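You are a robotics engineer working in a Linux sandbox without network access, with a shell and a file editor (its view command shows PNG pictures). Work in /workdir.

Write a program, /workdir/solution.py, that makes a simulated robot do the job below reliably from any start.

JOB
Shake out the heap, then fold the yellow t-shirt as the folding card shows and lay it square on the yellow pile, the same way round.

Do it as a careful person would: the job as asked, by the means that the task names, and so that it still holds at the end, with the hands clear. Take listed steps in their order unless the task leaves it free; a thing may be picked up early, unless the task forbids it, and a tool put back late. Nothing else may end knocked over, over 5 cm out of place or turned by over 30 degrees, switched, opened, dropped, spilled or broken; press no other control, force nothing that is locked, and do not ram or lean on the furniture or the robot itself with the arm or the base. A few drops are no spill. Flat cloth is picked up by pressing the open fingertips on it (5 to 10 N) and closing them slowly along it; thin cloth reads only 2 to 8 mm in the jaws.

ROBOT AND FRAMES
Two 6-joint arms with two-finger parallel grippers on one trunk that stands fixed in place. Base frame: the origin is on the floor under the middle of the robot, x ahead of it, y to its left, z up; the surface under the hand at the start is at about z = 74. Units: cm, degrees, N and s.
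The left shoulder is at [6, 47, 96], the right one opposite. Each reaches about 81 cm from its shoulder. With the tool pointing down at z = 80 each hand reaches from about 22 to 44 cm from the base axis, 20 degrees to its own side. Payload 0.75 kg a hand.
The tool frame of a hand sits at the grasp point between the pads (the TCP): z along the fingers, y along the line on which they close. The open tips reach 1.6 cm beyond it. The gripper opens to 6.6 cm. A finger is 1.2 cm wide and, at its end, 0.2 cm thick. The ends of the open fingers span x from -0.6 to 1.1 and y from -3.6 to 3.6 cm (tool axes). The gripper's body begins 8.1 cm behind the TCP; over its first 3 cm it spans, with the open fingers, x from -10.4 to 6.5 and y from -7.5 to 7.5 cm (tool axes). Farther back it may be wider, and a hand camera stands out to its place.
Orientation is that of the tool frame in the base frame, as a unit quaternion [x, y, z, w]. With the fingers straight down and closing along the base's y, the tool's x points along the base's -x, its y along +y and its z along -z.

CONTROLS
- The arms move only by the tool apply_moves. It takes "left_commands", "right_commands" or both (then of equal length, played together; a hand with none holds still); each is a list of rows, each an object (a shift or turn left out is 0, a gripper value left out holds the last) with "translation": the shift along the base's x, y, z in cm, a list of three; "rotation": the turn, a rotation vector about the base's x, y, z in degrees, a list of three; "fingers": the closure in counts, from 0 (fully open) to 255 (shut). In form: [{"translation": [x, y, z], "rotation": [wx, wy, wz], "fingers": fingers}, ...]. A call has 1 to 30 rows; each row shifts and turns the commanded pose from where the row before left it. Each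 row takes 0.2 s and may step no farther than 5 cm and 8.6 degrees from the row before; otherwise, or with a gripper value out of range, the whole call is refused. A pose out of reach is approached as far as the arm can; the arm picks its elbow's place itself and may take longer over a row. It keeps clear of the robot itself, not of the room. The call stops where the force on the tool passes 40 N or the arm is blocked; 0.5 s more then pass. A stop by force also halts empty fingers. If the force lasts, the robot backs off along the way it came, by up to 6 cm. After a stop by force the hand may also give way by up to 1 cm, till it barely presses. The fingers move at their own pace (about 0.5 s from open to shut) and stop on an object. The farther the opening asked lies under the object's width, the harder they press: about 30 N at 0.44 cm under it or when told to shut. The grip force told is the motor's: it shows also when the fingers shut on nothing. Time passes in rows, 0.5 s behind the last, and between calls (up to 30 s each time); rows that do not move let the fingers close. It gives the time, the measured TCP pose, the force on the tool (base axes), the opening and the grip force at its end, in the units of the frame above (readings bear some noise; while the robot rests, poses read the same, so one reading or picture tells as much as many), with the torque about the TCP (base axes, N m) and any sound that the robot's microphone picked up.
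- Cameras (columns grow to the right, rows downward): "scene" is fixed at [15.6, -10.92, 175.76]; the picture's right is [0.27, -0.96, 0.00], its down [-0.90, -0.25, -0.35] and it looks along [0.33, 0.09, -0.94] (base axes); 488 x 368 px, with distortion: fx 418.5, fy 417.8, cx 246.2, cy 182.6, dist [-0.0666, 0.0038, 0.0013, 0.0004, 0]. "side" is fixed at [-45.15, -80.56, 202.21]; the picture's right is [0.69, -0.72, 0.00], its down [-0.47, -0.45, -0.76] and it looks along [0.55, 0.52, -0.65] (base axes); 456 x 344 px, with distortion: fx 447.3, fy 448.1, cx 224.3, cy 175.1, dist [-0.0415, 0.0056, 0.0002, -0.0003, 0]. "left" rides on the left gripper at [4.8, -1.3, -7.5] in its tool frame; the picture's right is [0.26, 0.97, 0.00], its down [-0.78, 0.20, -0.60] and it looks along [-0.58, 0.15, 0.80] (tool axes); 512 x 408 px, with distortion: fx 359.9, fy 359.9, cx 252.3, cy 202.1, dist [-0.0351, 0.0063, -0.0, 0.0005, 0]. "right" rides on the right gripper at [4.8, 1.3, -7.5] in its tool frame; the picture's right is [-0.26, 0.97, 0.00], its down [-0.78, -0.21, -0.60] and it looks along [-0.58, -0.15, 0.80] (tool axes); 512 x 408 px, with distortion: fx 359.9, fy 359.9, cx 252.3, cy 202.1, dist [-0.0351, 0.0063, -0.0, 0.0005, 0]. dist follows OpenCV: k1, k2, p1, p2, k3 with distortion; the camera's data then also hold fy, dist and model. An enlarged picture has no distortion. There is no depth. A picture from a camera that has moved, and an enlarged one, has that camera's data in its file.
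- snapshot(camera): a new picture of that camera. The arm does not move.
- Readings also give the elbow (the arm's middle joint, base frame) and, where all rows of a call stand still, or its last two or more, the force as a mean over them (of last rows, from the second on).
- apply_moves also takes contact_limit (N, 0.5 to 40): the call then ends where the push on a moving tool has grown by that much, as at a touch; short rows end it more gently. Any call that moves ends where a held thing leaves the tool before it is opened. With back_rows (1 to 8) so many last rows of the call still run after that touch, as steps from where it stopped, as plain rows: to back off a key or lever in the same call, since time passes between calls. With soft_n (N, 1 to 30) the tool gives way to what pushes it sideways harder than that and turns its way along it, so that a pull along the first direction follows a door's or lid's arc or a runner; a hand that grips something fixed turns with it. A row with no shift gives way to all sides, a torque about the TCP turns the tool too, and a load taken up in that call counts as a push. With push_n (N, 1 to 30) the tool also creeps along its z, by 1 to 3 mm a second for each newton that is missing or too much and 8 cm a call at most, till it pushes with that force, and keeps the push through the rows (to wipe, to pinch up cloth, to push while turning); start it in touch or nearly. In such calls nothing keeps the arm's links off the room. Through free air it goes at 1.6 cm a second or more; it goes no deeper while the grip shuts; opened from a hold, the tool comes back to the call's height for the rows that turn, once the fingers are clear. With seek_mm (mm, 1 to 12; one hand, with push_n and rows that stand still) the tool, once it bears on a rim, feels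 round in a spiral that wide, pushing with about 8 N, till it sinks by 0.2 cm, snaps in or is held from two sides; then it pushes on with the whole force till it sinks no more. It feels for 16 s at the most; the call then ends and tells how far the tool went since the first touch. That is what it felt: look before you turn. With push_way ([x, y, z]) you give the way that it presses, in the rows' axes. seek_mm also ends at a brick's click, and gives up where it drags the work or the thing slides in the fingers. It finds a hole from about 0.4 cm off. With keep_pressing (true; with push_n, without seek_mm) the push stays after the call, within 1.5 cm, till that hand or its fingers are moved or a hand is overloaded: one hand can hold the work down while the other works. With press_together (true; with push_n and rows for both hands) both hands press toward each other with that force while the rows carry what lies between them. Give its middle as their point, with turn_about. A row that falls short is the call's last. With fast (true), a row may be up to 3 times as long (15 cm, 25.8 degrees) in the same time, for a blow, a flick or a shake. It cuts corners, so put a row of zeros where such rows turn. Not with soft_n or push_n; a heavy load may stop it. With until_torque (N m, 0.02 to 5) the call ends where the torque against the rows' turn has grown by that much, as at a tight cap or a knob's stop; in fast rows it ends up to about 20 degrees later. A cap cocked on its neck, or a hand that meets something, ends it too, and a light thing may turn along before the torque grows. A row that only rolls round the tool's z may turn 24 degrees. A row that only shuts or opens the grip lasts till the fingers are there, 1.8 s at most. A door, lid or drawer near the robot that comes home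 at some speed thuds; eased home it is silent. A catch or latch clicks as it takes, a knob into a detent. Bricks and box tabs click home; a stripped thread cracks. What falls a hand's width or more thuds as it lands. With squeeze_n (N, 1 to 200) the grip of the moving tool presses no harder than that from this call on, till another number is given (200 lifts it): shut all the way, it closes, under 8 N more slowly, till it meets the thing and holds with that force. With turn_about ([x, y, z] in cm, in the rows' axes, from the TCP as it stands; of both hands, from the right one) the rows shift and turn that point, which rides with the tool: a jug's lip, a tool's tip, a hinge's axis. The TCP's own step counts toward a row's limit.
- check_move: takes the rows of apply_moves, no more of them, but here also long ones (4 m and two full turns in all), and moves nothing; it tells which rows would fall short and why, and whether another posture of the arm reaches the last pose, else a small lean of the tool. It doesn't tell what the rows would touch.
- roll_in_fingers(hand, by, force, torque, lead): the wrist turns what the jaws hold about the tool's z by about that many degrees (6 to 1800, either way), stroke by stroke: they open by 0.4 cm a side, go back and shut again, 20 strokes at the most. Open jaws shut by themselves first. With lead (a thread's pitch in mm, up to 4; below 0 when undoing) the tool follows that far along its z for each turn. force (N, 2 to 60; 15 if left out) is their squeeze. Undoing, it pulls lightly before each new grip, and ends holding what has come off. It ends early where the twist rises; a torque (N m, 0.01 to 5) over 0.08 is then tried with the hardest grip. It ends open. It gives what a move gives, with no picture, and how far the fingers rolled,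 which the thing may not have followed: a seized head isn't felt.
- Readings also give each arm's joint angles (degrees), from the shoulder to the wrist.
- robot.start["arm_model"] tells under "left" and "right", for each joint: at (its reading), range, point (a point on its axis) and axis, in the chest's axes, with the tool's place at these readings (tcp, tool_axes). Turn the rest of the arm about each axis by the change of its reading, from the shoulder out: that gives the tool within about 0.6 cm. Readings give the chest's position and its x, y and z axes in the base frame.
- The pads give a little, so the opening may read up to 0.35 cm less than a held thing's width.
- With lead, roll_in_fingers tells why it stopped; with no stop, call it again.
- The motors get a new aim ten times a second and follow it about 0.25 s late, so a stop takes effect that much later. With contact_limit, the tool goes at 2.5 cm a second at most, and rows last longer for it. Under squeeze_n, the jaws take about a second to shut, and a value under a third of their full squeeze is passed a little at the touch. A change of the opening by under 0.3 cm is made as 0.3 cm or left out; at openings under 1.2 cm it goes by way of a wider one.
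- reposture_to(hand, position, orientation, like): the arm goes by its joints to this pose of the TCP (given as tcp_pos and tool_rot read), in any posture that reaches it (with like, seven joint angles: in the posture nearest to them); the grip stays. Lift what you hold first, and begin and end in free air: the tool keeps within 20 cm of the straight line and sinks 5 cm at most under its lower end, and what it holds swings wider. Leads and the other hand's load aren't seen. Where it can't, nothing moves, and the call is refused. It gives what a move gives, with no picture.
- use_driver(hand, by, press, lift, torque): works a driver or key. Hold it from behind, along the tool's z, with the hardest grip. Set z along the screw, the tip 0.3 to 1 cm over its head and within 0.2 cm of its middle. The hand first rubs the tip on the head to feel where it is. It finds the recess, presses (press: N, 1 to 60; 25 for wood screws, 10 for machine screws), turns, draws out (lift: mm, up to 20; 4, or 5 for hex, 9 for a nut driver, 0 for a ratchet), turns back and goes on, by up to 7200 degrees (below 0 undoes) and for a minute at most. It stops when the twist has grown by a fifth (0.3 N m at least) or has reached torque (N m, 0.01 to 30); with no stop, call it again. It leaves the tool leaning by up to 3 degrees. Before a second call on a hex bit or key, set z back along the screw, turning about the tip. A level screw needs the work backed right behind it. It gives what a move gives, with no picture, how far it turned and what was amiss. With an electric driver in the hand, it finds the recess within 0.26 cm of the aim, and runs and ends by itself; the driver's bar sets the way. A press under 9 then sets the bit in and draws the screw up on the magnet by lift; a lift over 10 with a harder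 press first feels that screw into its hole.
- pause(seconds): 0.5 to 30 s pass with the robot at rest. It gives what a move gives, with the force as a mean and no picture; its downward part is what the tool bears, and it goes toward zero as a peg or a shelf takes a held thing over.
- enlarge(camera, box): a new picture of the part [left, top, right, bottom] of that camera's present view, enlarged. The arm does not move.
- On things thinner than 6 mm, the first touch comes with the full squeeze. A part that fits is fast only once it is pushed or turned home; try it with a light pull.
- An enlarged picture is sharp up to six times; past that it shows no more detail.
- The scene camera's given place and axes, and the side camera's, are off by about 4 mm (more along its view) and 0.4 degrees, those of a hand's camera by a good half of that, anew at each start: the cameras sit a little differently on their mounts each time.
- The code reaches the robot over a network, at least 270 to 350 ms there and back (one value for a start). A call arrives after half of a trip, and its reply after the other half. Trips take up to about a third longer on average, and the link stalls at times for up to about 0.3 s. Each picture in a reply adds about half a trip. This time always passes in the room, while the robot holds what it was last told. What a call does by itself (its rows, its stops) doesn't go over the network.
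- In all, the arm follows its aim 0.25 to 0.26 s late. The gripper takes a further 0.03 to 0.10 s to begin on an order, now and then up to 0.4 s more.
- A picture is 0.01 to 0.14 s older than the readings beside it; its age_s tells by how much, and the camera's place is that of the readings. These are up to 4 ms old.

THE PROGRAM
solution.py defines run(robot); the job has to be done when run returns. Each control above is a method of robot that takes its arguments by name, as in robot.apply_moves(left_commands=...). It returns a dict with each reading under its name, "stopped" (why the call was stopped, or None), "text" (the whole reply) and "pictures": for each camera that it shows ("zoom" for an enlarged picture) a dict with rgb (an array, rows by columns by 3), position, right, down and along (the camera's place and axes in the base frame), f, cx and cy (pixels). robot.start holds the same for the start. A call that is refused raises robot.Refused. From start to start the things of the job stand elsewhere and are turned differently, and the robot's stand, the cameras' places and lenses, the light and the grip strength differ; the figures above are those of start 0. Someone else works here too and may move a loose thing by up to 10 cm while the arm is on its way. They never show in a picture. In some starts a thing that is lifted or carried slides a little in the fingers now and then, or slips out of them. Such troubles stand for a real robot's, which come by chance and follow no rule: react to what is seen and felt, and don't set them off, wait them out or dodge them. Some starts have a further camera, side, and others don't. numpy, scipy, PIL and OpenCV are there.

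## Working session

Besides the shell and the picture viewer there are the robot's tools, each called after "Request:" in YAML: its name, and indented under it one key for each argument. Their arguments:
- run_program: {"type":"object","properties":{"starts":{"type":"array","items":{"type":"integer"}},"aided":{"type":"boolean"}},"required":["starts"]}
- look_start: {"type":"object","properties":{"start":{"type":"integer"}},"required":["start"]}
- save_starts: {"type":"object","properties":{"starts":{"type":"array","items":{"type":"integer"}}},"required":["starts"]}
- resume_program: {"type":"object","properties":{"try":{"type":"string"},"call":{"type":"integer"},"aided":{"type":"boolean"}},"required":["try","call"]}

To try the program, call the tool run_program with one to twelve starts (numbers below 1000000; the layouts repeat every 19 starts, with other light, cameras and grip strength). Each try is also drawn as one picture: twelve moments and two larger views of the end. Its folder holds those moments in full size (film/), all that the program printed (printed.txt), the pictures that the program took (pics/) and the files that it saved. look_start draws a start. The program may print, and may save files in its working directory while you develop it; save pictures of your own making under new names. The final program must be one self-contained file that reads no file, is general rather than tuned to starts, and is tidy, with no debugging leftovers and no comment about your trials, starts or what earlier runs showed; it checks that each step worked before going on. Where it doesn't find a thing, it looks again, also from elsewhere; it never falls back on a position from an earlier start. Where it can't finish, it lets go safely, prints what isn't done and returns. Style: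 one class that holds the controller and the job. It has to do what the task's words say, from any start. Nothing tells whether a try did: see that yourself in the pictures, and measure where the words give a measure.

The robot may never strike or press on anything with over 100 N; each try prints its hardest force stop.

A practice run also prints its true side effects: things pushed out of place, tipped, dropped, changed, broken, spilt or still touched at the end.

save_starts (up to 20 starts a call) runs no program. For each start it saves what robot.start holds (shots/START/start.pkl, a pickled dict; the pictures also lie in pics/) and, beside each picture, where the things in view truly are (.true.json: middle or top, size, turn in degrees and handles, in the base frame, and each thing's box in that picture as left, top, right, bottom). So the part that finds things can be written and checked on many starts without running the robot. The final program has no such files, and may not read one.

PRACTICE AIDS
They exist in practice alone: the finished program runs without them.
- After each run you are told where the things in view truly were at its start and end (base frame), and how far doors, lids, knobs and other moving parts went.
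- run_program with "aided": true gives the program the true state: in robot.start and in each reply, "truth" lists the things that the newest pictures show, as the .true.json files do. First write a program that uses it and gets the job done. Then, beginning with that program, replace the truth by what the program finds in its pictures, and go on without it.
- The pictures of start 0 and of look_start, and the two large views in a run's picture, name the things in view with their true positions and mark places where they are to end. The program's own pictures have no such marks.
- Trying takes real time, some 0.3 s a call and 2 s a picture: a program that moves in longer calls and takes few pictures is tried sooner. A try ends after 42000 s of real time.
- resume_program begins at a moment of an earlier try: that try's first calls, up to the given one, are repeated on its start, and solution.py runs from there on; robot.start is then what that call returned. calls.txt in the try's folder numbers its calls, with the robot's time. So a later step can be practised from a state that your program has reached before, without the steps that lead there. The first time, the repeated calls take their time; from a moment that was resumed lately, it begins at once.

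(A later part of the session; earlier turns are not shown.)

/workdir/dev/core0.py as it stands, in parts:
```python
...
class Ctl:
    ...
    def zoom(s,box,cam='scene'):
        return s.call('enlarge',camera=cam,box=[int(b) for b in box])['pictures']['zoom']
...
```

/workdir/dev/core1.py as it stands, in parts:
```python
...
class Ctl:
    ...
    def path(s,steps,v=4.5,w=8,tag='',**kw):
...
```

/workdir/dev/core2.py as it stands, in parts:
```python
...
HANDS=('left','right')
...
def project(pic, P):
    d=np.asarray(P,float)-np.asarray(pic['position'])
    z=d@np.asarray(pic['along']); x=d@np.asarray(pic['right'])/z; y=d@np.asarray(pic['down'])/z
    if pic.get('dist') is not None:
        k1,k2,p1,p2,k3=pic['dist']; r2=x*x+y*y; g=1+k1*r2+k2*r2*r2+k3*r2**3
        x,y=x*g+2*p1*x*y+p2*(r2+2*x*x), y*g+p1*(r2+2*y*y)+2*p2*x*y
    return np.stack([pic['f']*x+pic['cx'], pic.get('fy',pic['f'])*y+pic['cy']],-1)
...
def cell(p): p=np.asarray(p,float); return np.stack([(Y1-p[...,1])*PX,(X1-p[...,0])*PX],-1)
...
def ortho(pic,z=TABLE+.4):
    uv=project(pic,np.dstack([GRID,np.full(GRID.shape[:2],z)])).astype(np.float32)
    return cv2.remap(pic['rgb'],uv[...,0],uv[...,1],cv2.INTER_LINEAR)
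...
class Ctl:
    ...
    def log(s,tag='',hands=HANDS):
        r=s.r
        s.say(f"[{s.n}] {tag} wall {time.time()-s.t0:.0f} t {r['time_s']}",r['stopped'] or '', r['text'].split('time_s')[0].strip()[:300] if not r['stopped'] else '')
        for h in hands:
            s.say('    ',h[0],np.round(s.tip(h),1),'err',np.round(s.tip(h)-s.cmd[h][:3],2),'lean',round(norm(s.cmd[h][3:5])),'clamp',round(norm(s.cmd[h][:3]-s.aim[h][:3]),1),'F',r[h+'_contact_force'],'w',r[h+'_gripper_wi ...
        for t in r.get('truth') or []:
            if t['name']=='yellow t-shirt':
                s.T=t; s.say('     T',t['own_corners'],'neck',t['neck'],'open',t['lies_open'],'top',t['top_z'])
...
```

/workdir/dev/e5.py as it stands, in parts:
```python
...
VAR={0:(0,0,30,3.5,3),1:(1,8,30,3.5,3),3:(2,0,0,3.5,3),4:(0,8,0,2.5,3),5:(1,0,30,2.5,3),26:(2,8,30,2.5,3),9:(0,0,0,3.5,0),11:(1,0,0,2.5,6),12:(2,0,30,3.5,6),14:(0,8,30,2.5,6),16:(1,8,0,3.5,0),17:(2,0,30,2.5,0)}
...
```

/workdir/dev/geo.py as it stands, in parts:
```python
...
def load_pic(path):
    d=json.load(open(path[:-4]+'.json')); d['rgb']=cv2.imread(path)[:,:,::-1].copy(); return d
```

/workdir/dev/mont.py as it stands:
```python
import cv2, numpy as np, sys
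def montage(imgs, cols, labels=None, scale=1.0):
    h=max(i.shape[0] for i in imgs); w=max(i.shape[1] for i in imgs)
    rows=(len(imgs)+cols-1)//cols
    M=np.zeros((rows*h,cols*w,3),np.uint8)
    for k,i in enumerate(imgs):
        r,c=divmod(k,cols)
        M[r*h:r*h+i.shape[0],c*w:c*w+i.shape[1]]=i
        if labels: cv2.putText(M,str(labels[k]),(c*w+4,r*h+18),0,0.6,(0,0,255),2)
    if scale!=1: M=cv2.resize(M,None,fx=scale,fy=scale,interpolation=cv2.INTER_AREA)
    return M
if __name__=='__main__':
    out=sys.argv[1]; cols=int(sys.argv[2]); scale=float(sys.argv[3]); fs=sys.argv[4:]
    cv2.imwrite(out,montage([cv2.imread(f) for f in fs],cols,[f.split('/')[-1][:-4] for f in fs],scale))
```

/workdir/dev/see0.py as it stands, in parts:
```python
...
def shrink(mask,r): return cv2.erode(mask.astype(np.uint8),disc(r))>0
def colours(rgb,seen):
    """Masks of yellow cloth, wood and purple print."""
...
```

View /workdir/tmp/line.png

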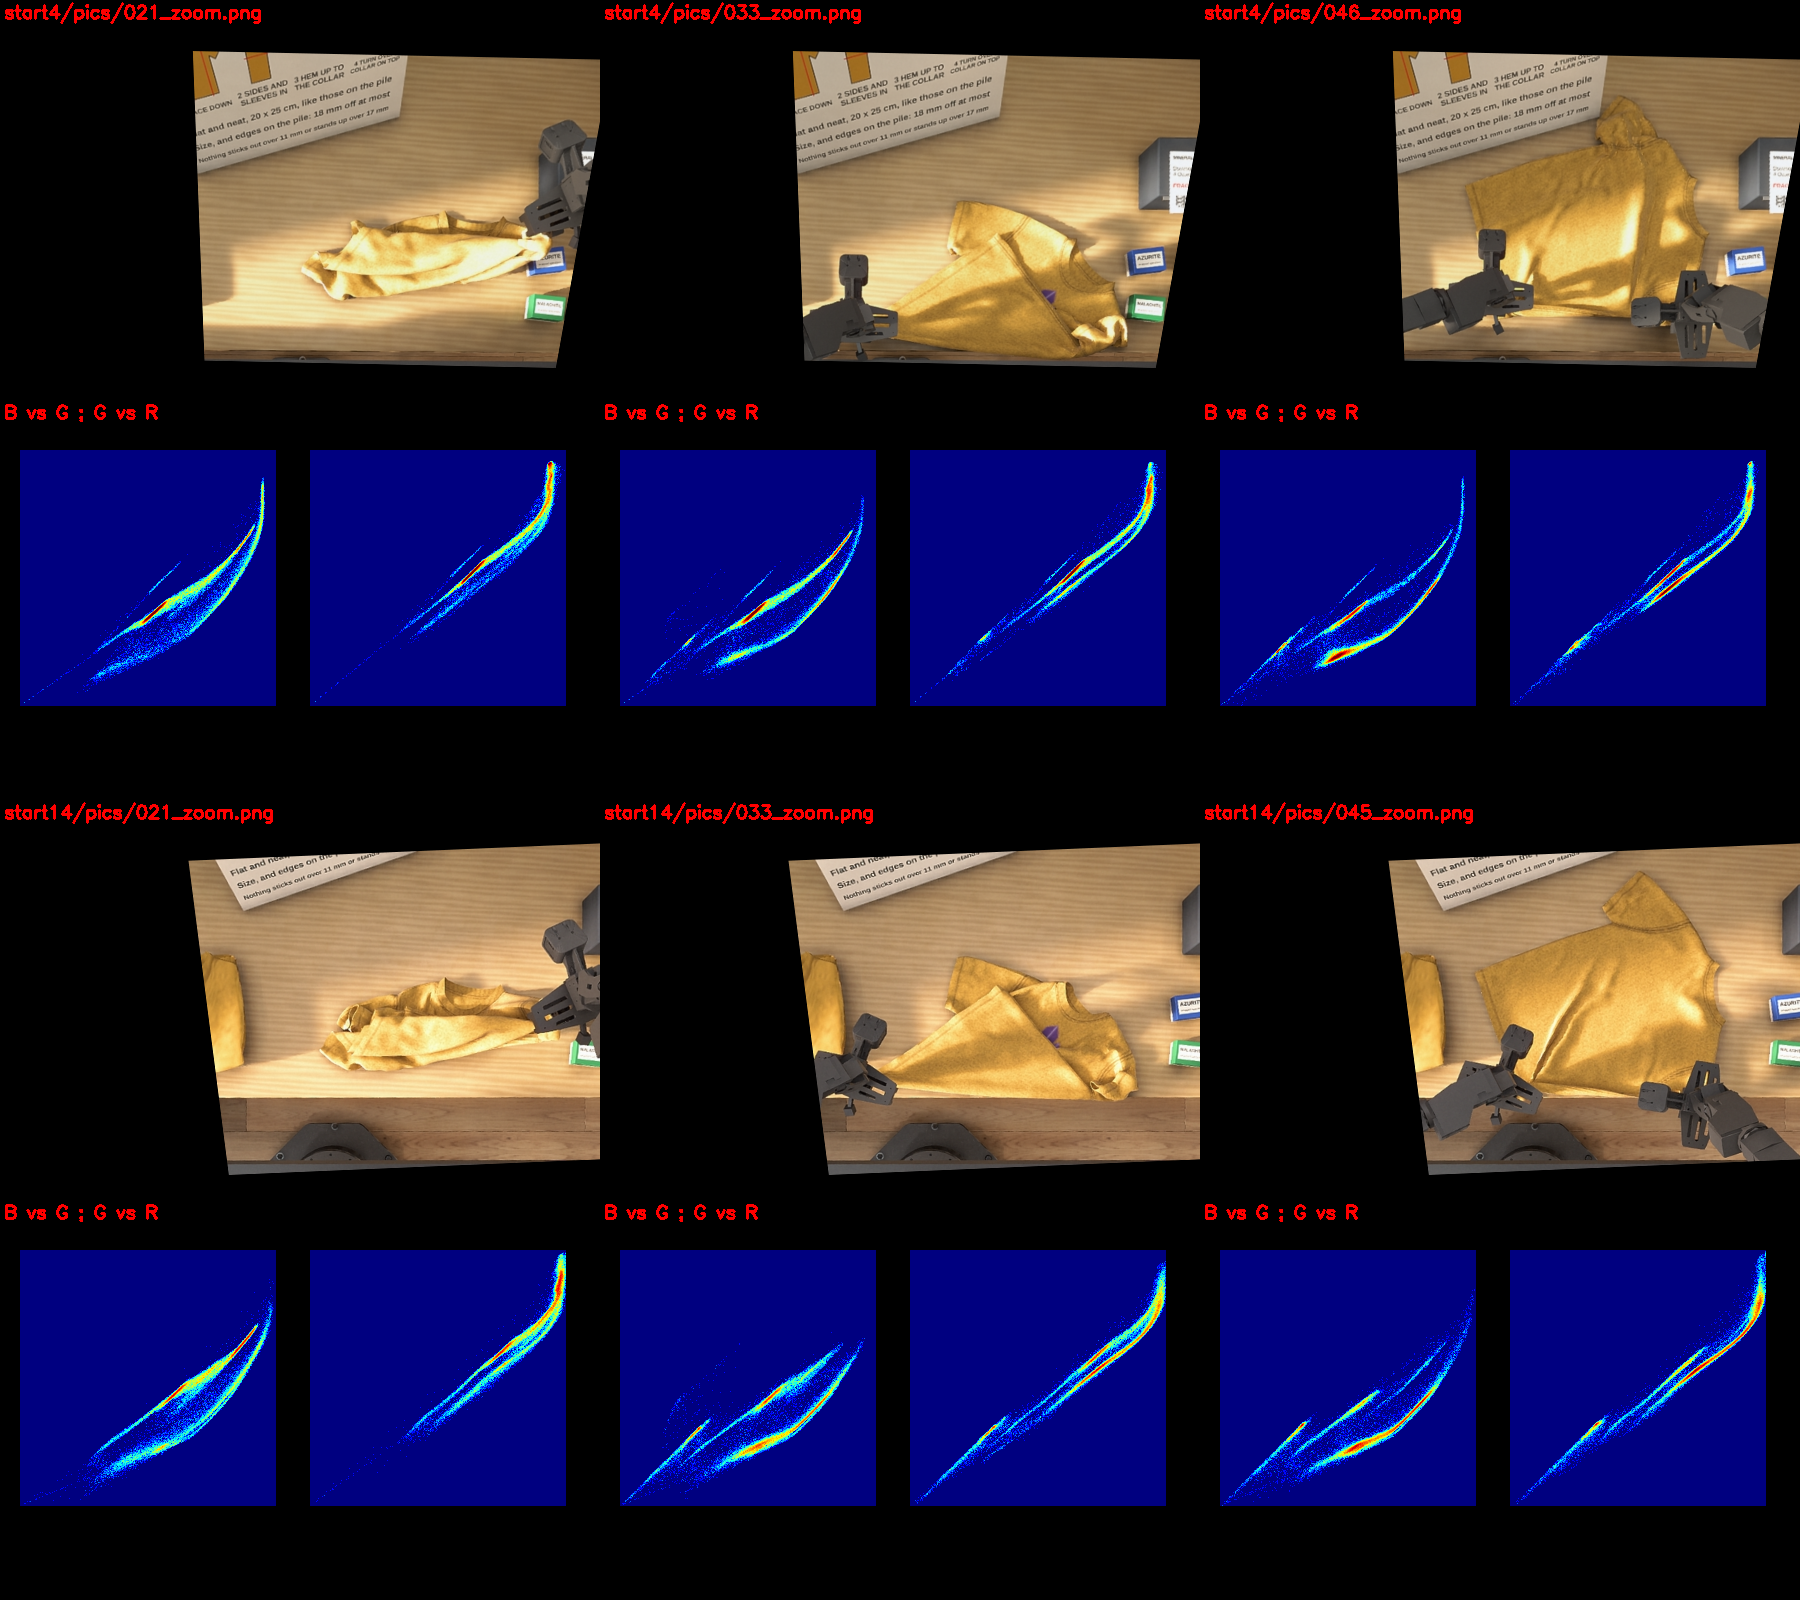

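View /workdir/tmp/diag.png

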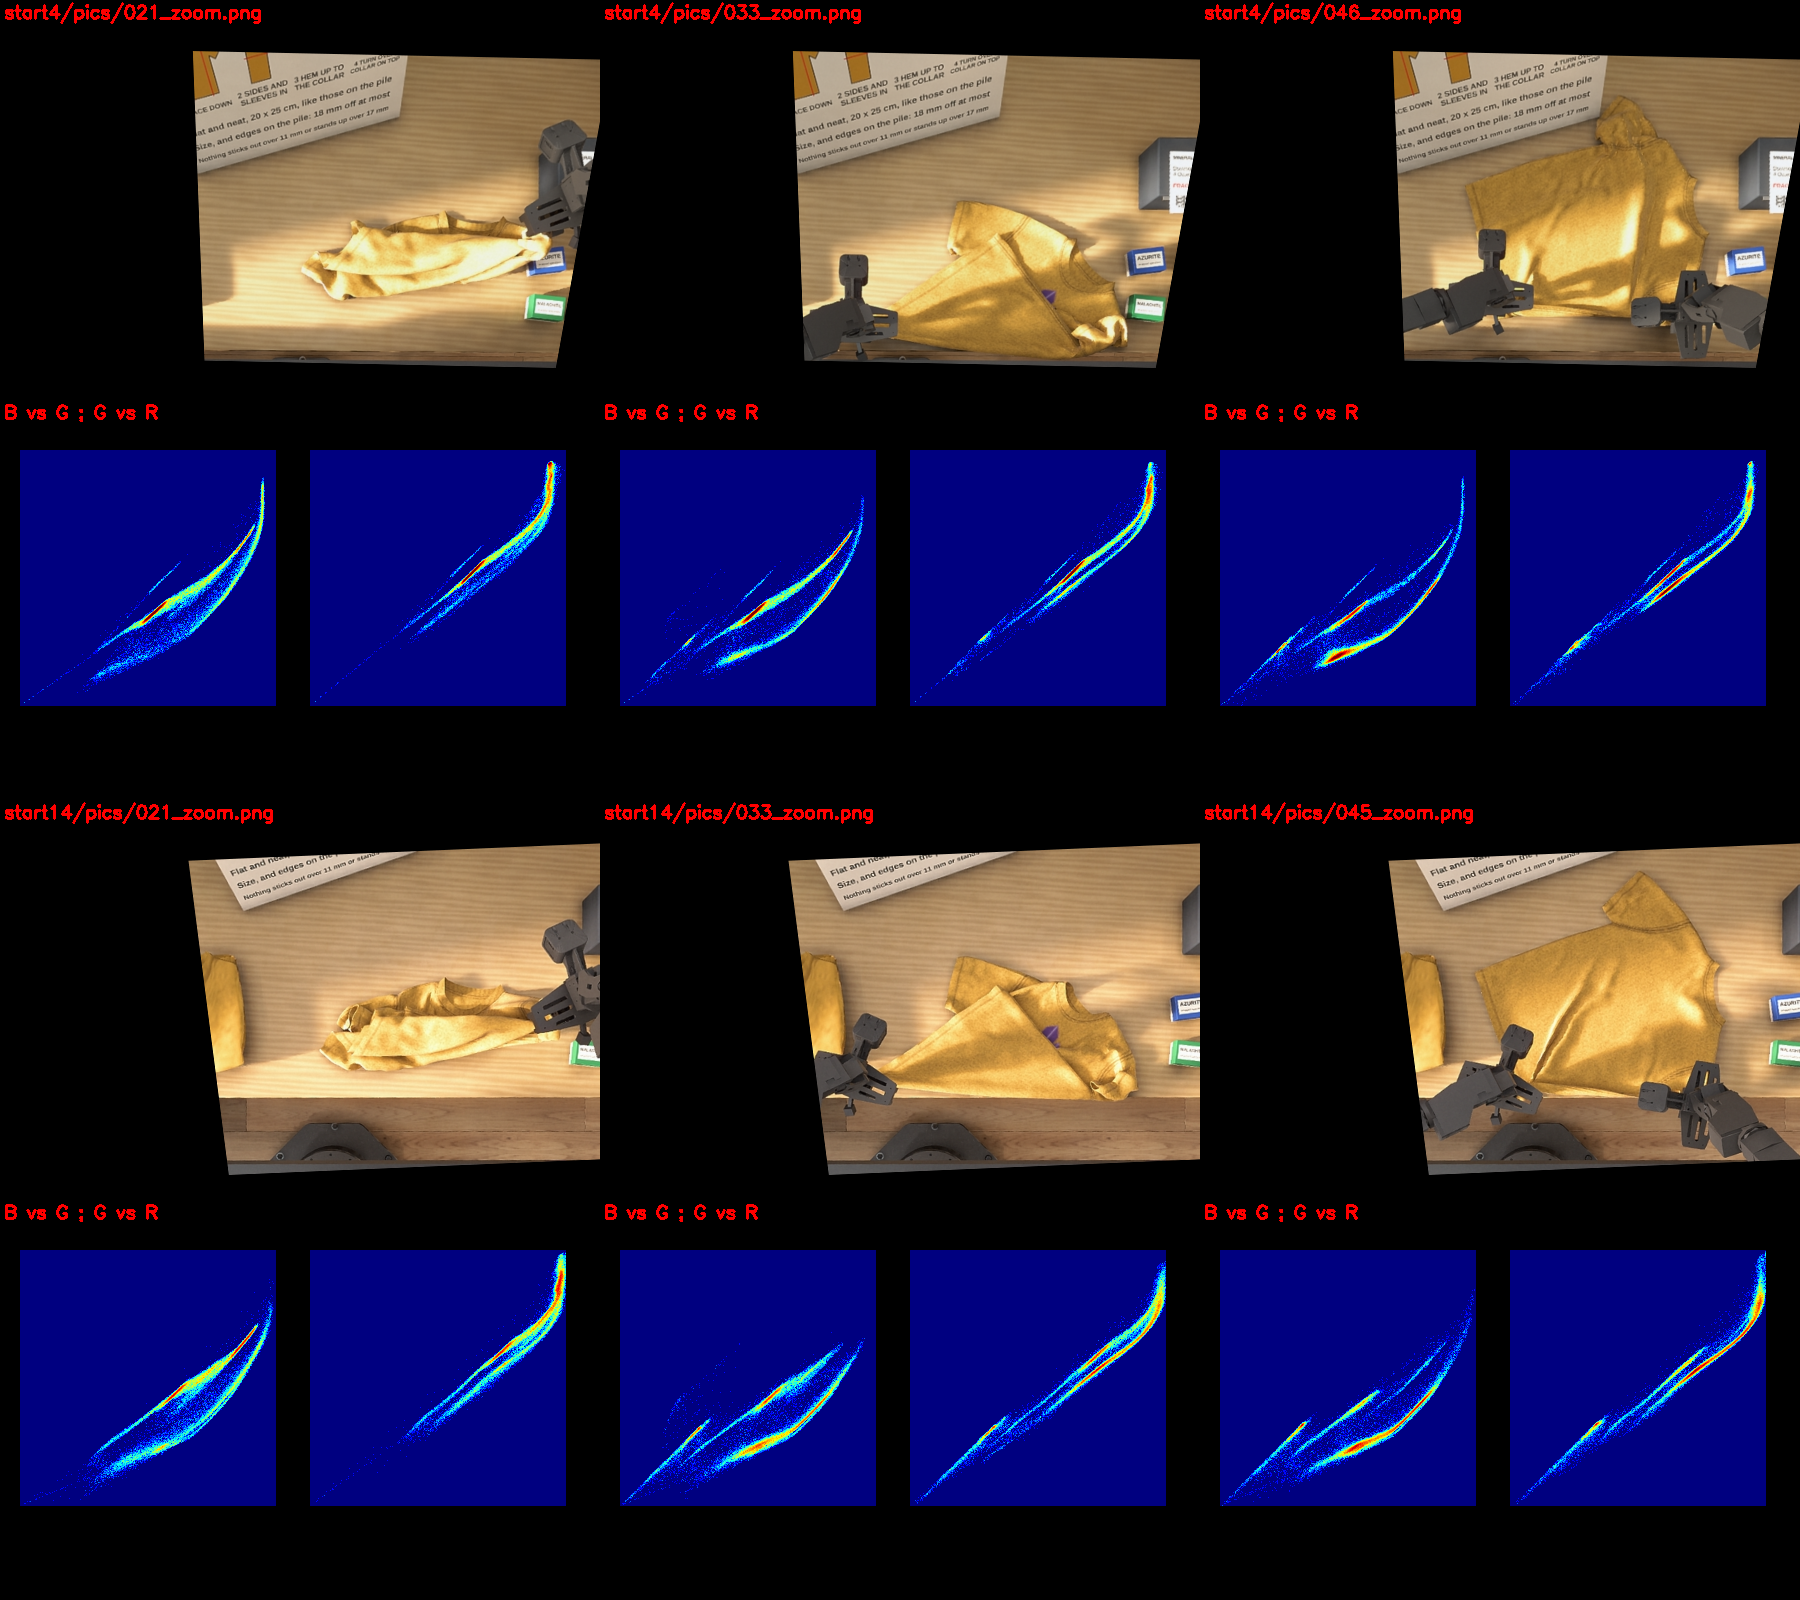

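View /workdir/tmp/a.png

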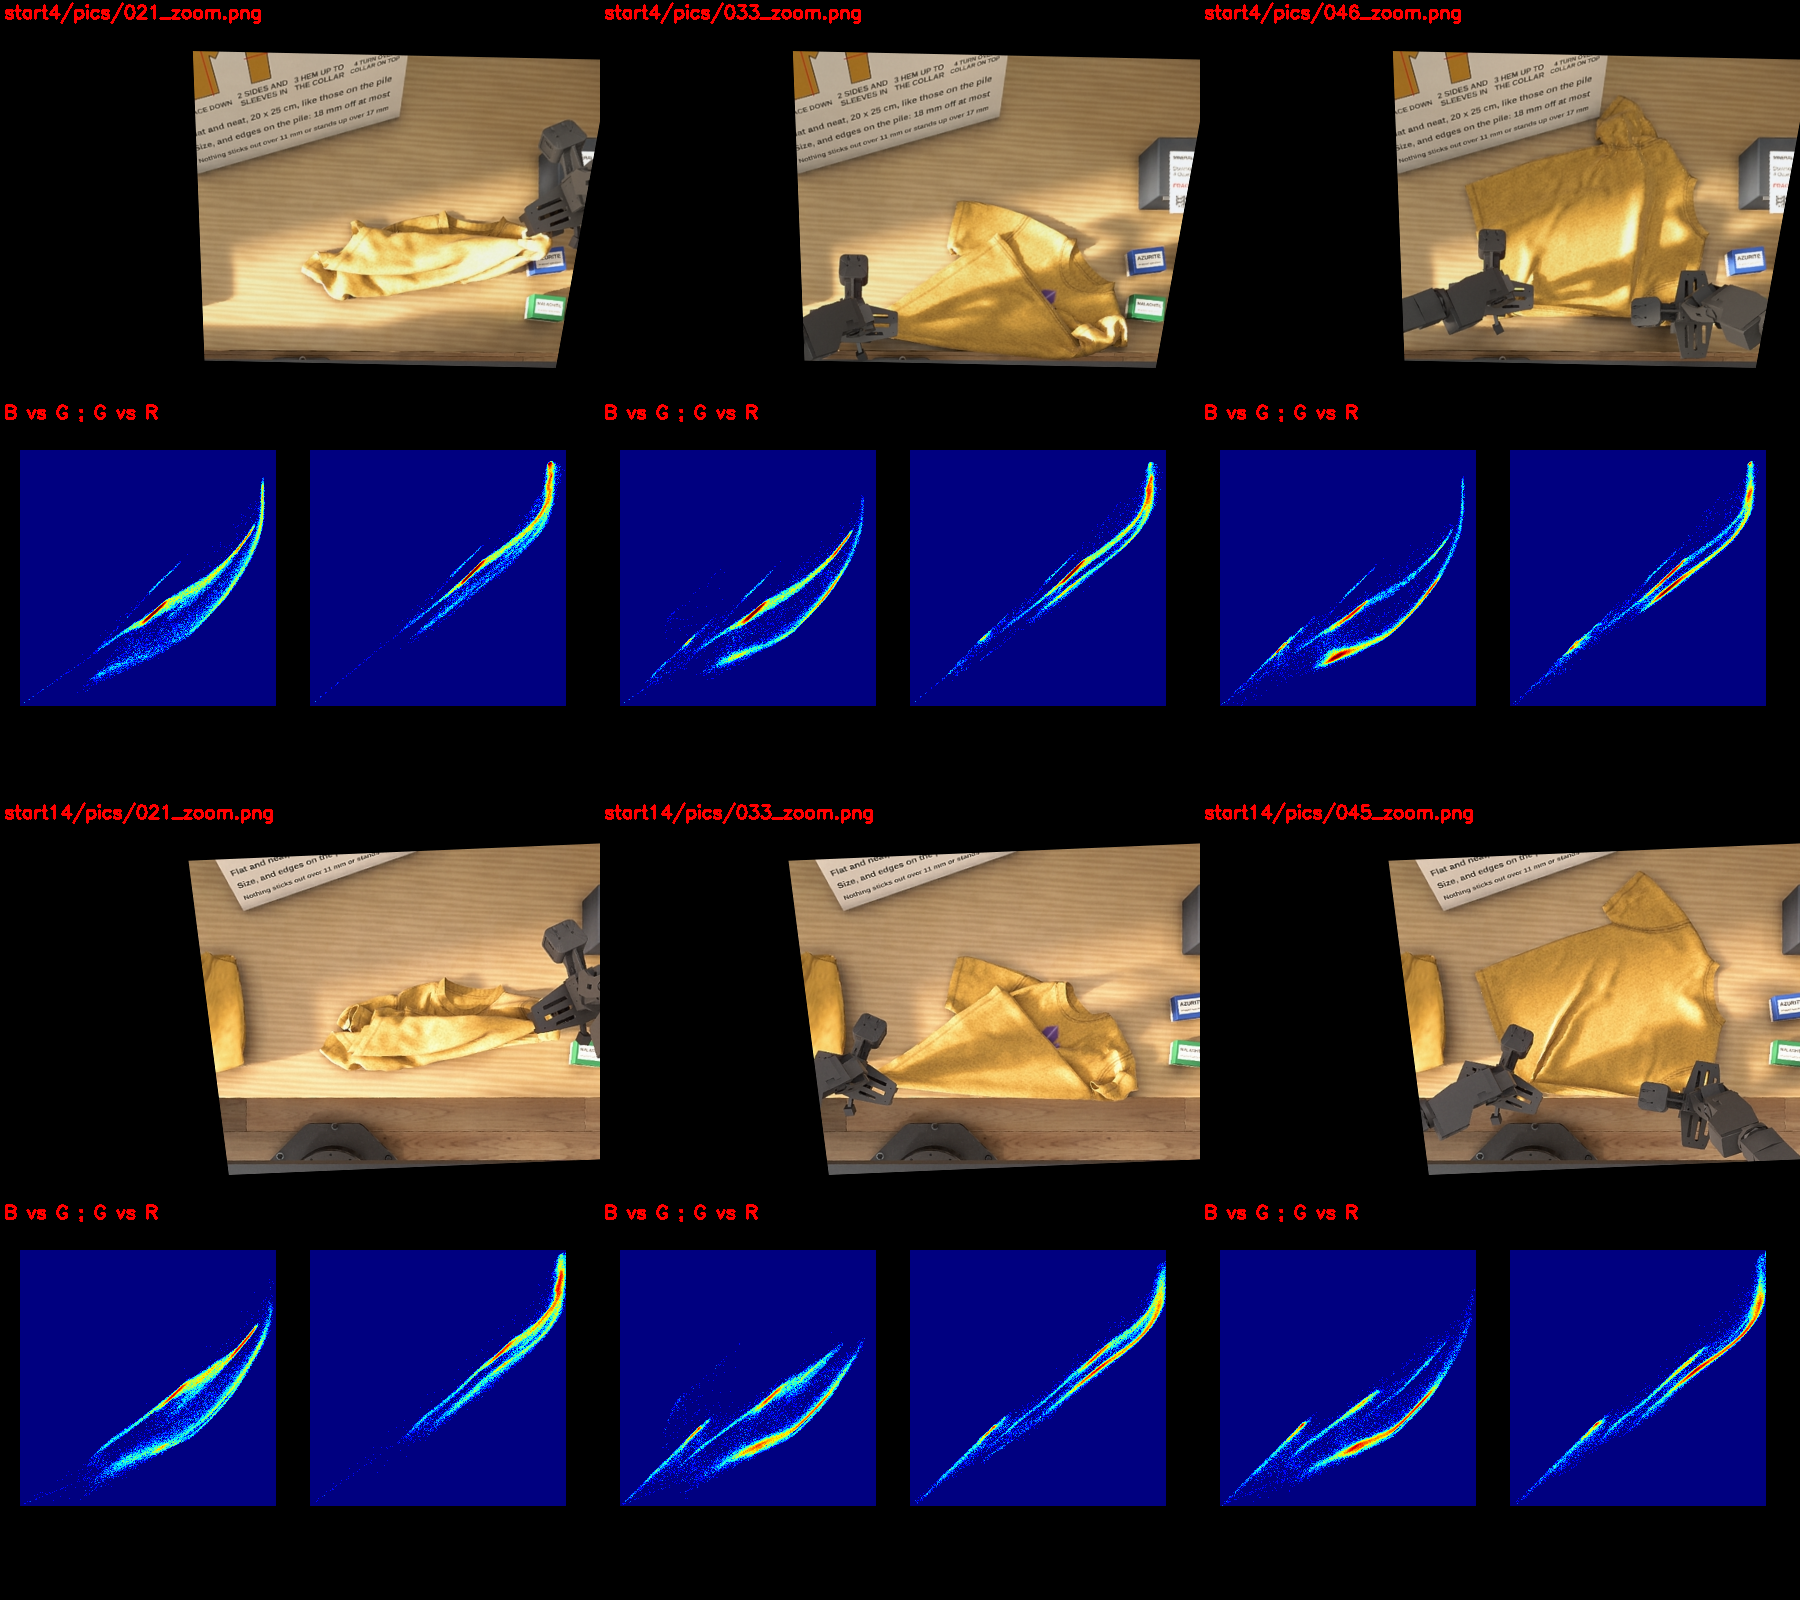

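```bash
cd /workdir; cat > tmp/a.py <<'E'
import sys; sys.path.insert(0,'dev')
import pickle, numpy as np, cv2, glob,re
from mont import montage
from geo import load_pic
exec(open('dev/core2.py').read().split('class Ctl')[0]); exec(open('dev/see0.py').read())
DATA={}
for kind in('line','diag','side'):
  ims=[];lab=[]
  for s in (0,1,3,4,5,9,11,12,14,16,17,26):
    L=open(f'runs/008_start{s}/log.txt').read()
    looks=list(re.finditer(r'  look (\w+) (\d+)',L)); zs=sorted(glob.glob(f'runs/008_start{s}/pics/*zoom.png'))[4:]
    k=[i for i,m in enumerate(looks) if m[1]==kind][0 if s!=26 else -1]; m=looks[k]
    T=eval(re.findall(r'T (\[\[.*?\]\])',L[:m.start()])[-1])
    tips={h:np.array(re.findall(r'     '+h[0]+r' \[(.*?)\]',L[:m.start()])[-1].split(),float) for h in HANDS}
    p=load_pic(zs[k]); im=ortho(p); seen=shrink(im.sum(-1)>0,.6); DATA[kind,s]=(p,T,tips)
    c,w,pu=colours(im,seen)
    o=im[:,:,::-1].copy(); o[~w&~c]//=2; o[pu]=(255,0,255)
    cv2.drawContours(o,cv2.findContours(c.astype(np.uint8),cv2.RETR_LIST,cv2.CHAIN_APPROX_NONE)[0],-1,(255,0,0),1)
    for i,col in enumerate([(0,160,0),(0,90,0),(255,255,0),(0,0,255)]): cv2.circle(o,tuple(int(v) for v in cell(T[i][:2])),4,col,2)
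    ims.append(o[80:350,190:]); lab.append(s)
  cv2.imwrite(f'tmp/{kind}.png',montage(ims,4,lab,1))
pickle.dump(DATA,open('tmp/d008.pkl','wb'))
E
python tmp/a.py && echo ok
```

```text
Traceback (most recent call last):
  File "/workdir/tmp/a.py", line 12, in <module>
    k=[i for i,m in enumerate(looks) if m[1]==kind][0 if s!=26 else -1]; m=looks[k]
      ~~~~~~~~~~~~~~~~~~~~~~~~~~~~~~~~~~~~~~~~~~~~~^^^^^^^^^^^^^^^^^^^^
IndexError: list index out of range
```

```bash
cd /workdir; sed -i "s/    k=\[i for i,m in enumerate(looks) if m\[1\]==kind\]\[0 if s!=26 else -1\]; m=looks\[k\]/    k=[i for i,m in enumerate(looks) if m[1]==kind]\n    if not k: continue\n    k=k[0 if s!=26 else -1]; m=looks[k]/" tmp/a.py; python tmp/a.py && python - <<'E'
import cv2,numpy as np
cv2.imwrite('tmp/a.png',np.vstack([cv2.imread(f'tmp/{k}.png') for k in('line','diag')]))
print('ok')
E
```

```text
ok
```

View /workdir/tmp/a.png

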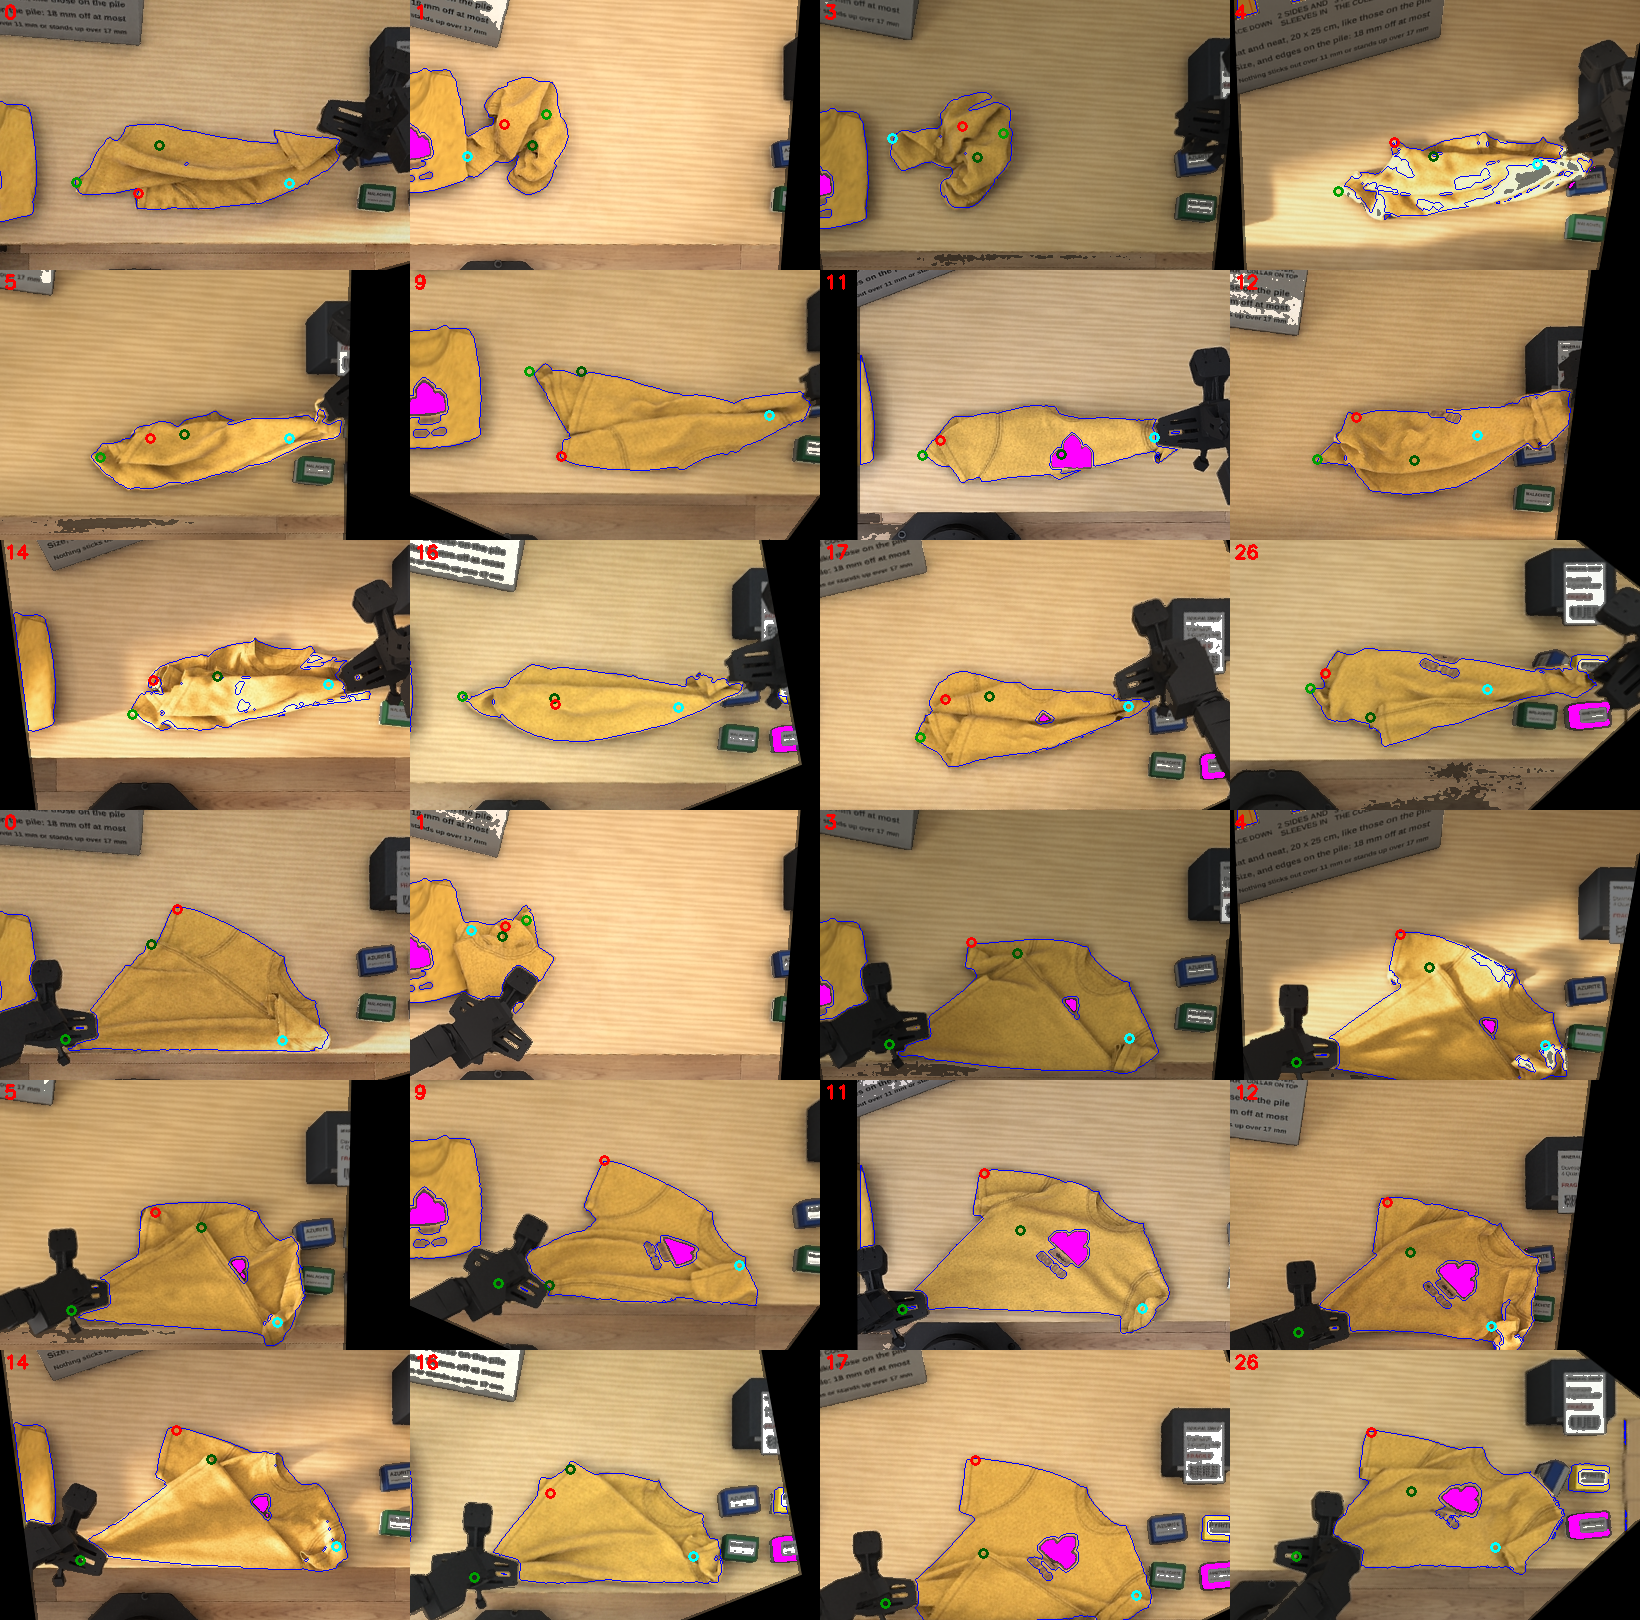

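View /workdir/tmp/side.png

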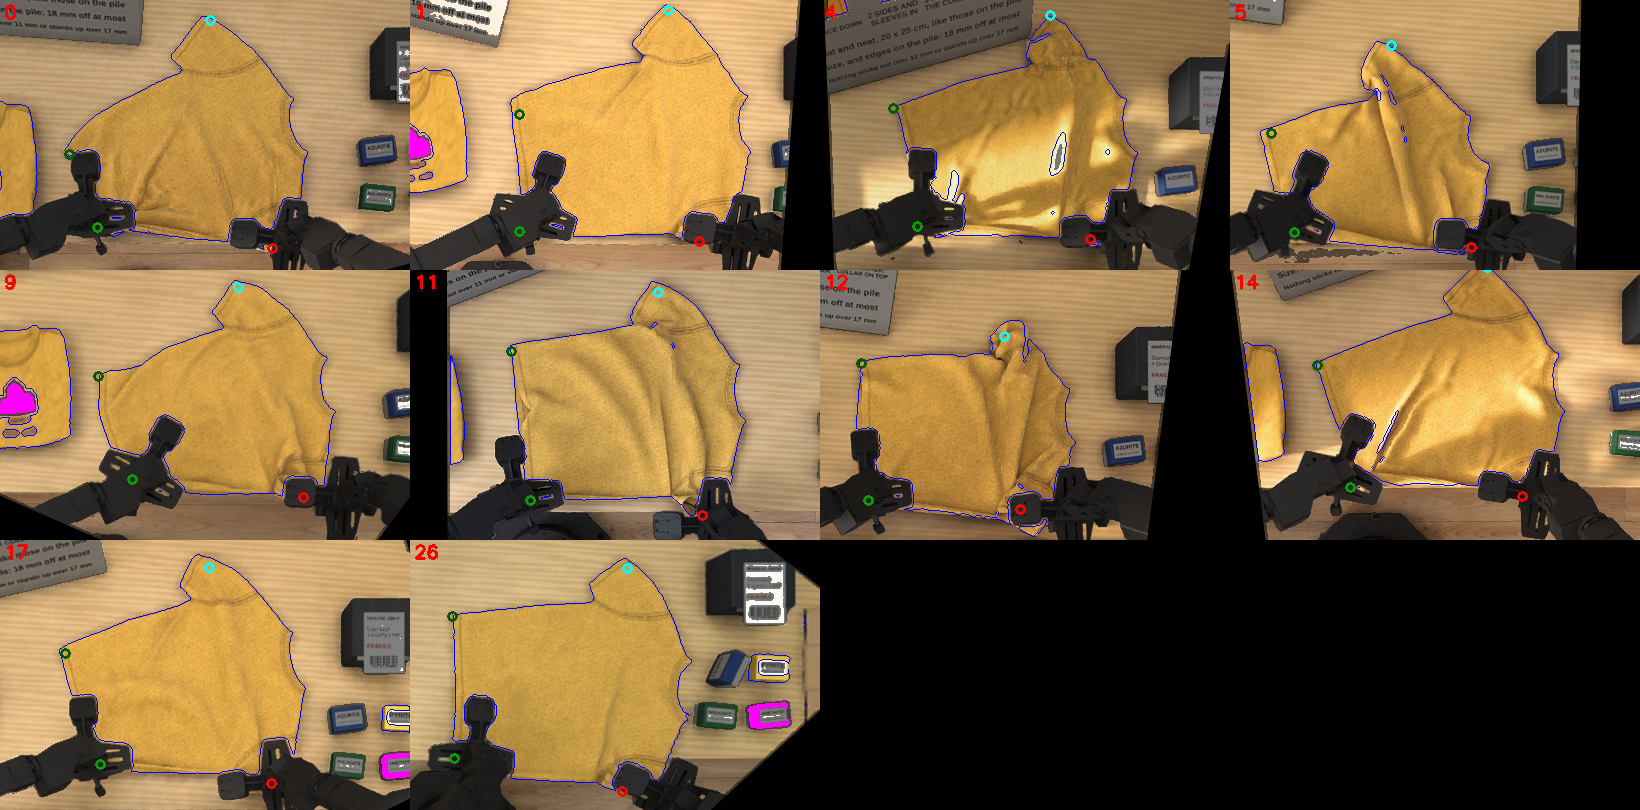

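```bash
cd /workdir; python - <<'E'
import re
exec(open('dev/e5.py').read().split('def run')[0].split('\n')[-2])
for s in (0,1,3,4,5,9,11,12,14,16,17,26):
    L=open(f'runs/008_start{s}/log.txt').read().split('\n'); out=[]
    for i,l in enumerate(L):
        if re.match(r'\[\d+\] pinch',l):
            for k in (1,2):
                m=re.match(r'     ([lr]) \[(.*?)\].*lean (\d+).* F \[(.*?)\] w ([\d.]+)',L[i+k])
                if m: out.append(f"{m[1]}:w{m[5]} z{m[2].split()[2]} L{m[3]} F{m[4].split()[2]}")
    print(s,VAR[s][0],' | '.join(out))
E
grep -h -A2 -E '^\[[0-9]+\] pinch' runs/007_start*/log.txt | grep -E '^     [lr] ' | sed -E 's/ +err.*F / F /; s/ q .*//' | head -30
```

```text
0 0 r:w0.0 z74.7 L11 F6.4 | r:w0.32 z74.8 L7 F6.7 | l:w0.3 z74.4 L0 F5.9 | r:w0.4 z74.2 L2 F6.8
1 1 r:w0.01 z75. L29 F7.7 | r:w0.18 z75.1 L28 F7.1 | l:w0.38 z76. L39 F8.0 | r:w0.32 z74.6 L39 F5.5 | l:w0.16 z74.3 L12 F7.5 | r:w0.32 z74.1 L0 F6.8
3 2 r:w0.0 z75. L16 F8.2 | r:w0.0 z75.1 L15 F7.2 | r:w1.09 z75. L13 F4.2 | r:w0.24 z74.9 L27 F6.9 | l:w0.17 z73.9 L0 F3.5
4 0 r:w0.48 z74.8 L25 F8.9 | l:w0.18 z74.5 L0 F7.5 | r:w0.39 z74.4 L0 F6.3
5 1 r:w0.36 z74.5 L28 F6.4 | l:w0.48 z74.2 L0 F6.9 | r:w0.2 z74.4 L0 F8.2 | l:w0.28 z74.4 L20 F6.8 | r:w0.56 z74.5 L19 F6.3
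9 0 r:w0.19 z74.9 L19 F7.1 | l:w0.29 z75. L37 F8.0 | r:w0.34 z74.4 L6 F6.5
11 1 r:w0.51 z74.2 L16 F7.0 | l:w0.34 z73.7 L0 F7.2 | r:w0.31 z74.6 L11 F6.4
12 2 l:w0.38 z74.3 L0 F10.0 | r:w0.38 z74.4 L2 F7.2 | l:w0.32 z74.2 L0 F6.8 | r:w0.0 z74.1 L0 F7.2 | r:w0.18 z74.1 L0 F7.9
14 0 r:w0.54 z74.6 L32 F7.0 | l:w0.39 z74.5 L19 F6.5 | r:w0.32 z74.1 L13 F7.7
16 1 l:w0.32 z74.4 L0 F8.5 | r:w0.19 z74.7 L0 F6.6 | l:w0.67 z74.6 L0 F6.2 | r:w0.37 z74.5 L0 F7.9 | l:w0.32 z74.5 L8 F6.2
17 2 r:w0.65 z74.7 L20 F8.1 | l:w0.22 z74.2 L0 F5.6 | r:w0.4 z74.5 L4 F3.4
26 2 l:w0.46 z74.4 L0 F8.1 | r:w0.62 z74.5 L13 F7.8 | r:w0.23 z74.6 L3 F0.7 | l:w0.23 z74.3 L1 F4.5 | r:w0.37 z74.5 L21 F4.4 | l:w0.18 z74.6 L13 F6.8 | r:w0.0 z74.7 L25 F5.0 | r:w0.18 z74.6 L24 F7.2 | r:w0.0 z74.7 L46 F4.7 | r:w0.0 z74.6 L46 F7.9 | r:w0.18 z74.6 L44 F5.8 | r:w0.0 z74.2 L0 F9.1 | r:w0.0 z74.4 L0 F6.3 | r:w0.0 z74.5 L0 F8.4
```

```bash
cd /workdir; cat > tmp/b.py <<'E'
import sys; sys.path.insert(0,'dev')
import pickle, numpy as np, cv2, glob,re
from mont import montage
exec(open('dev/core2.py').read().split('class Ctl')[0]); exec(open('dev/see0.py').read())
ims=[];lab=[]
for s in (0,1,3,4,5,9,11,12,14,16,17,26):
    for h,tip,q,p in pickle.load(open(f'runs/008_start{s}/cal.pkl','rb')):
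        g=np.arange(-4,4,.04); X,Y=np.meshgrid(-g,-g,indexing='ij')
        uv=project(p,tip+np.dstack([X,Y,0*X])).astype(np.float32)
        im=cv2.remap(p['rgb'],uv[...,0],uv[...,1],cv2.INTER_LINEAR)[:,:,::-1].copy()
        cv2.drawMarker(im,(100,100),(0,0,255),0,10); ims.append(im); lab.append(f'{s}{h[0]}')
cv2.imwrite('tmp/b.png',montage(ims,8,lab,1))
E
python tmp/b.py && echo ok
```

```text
ok
```

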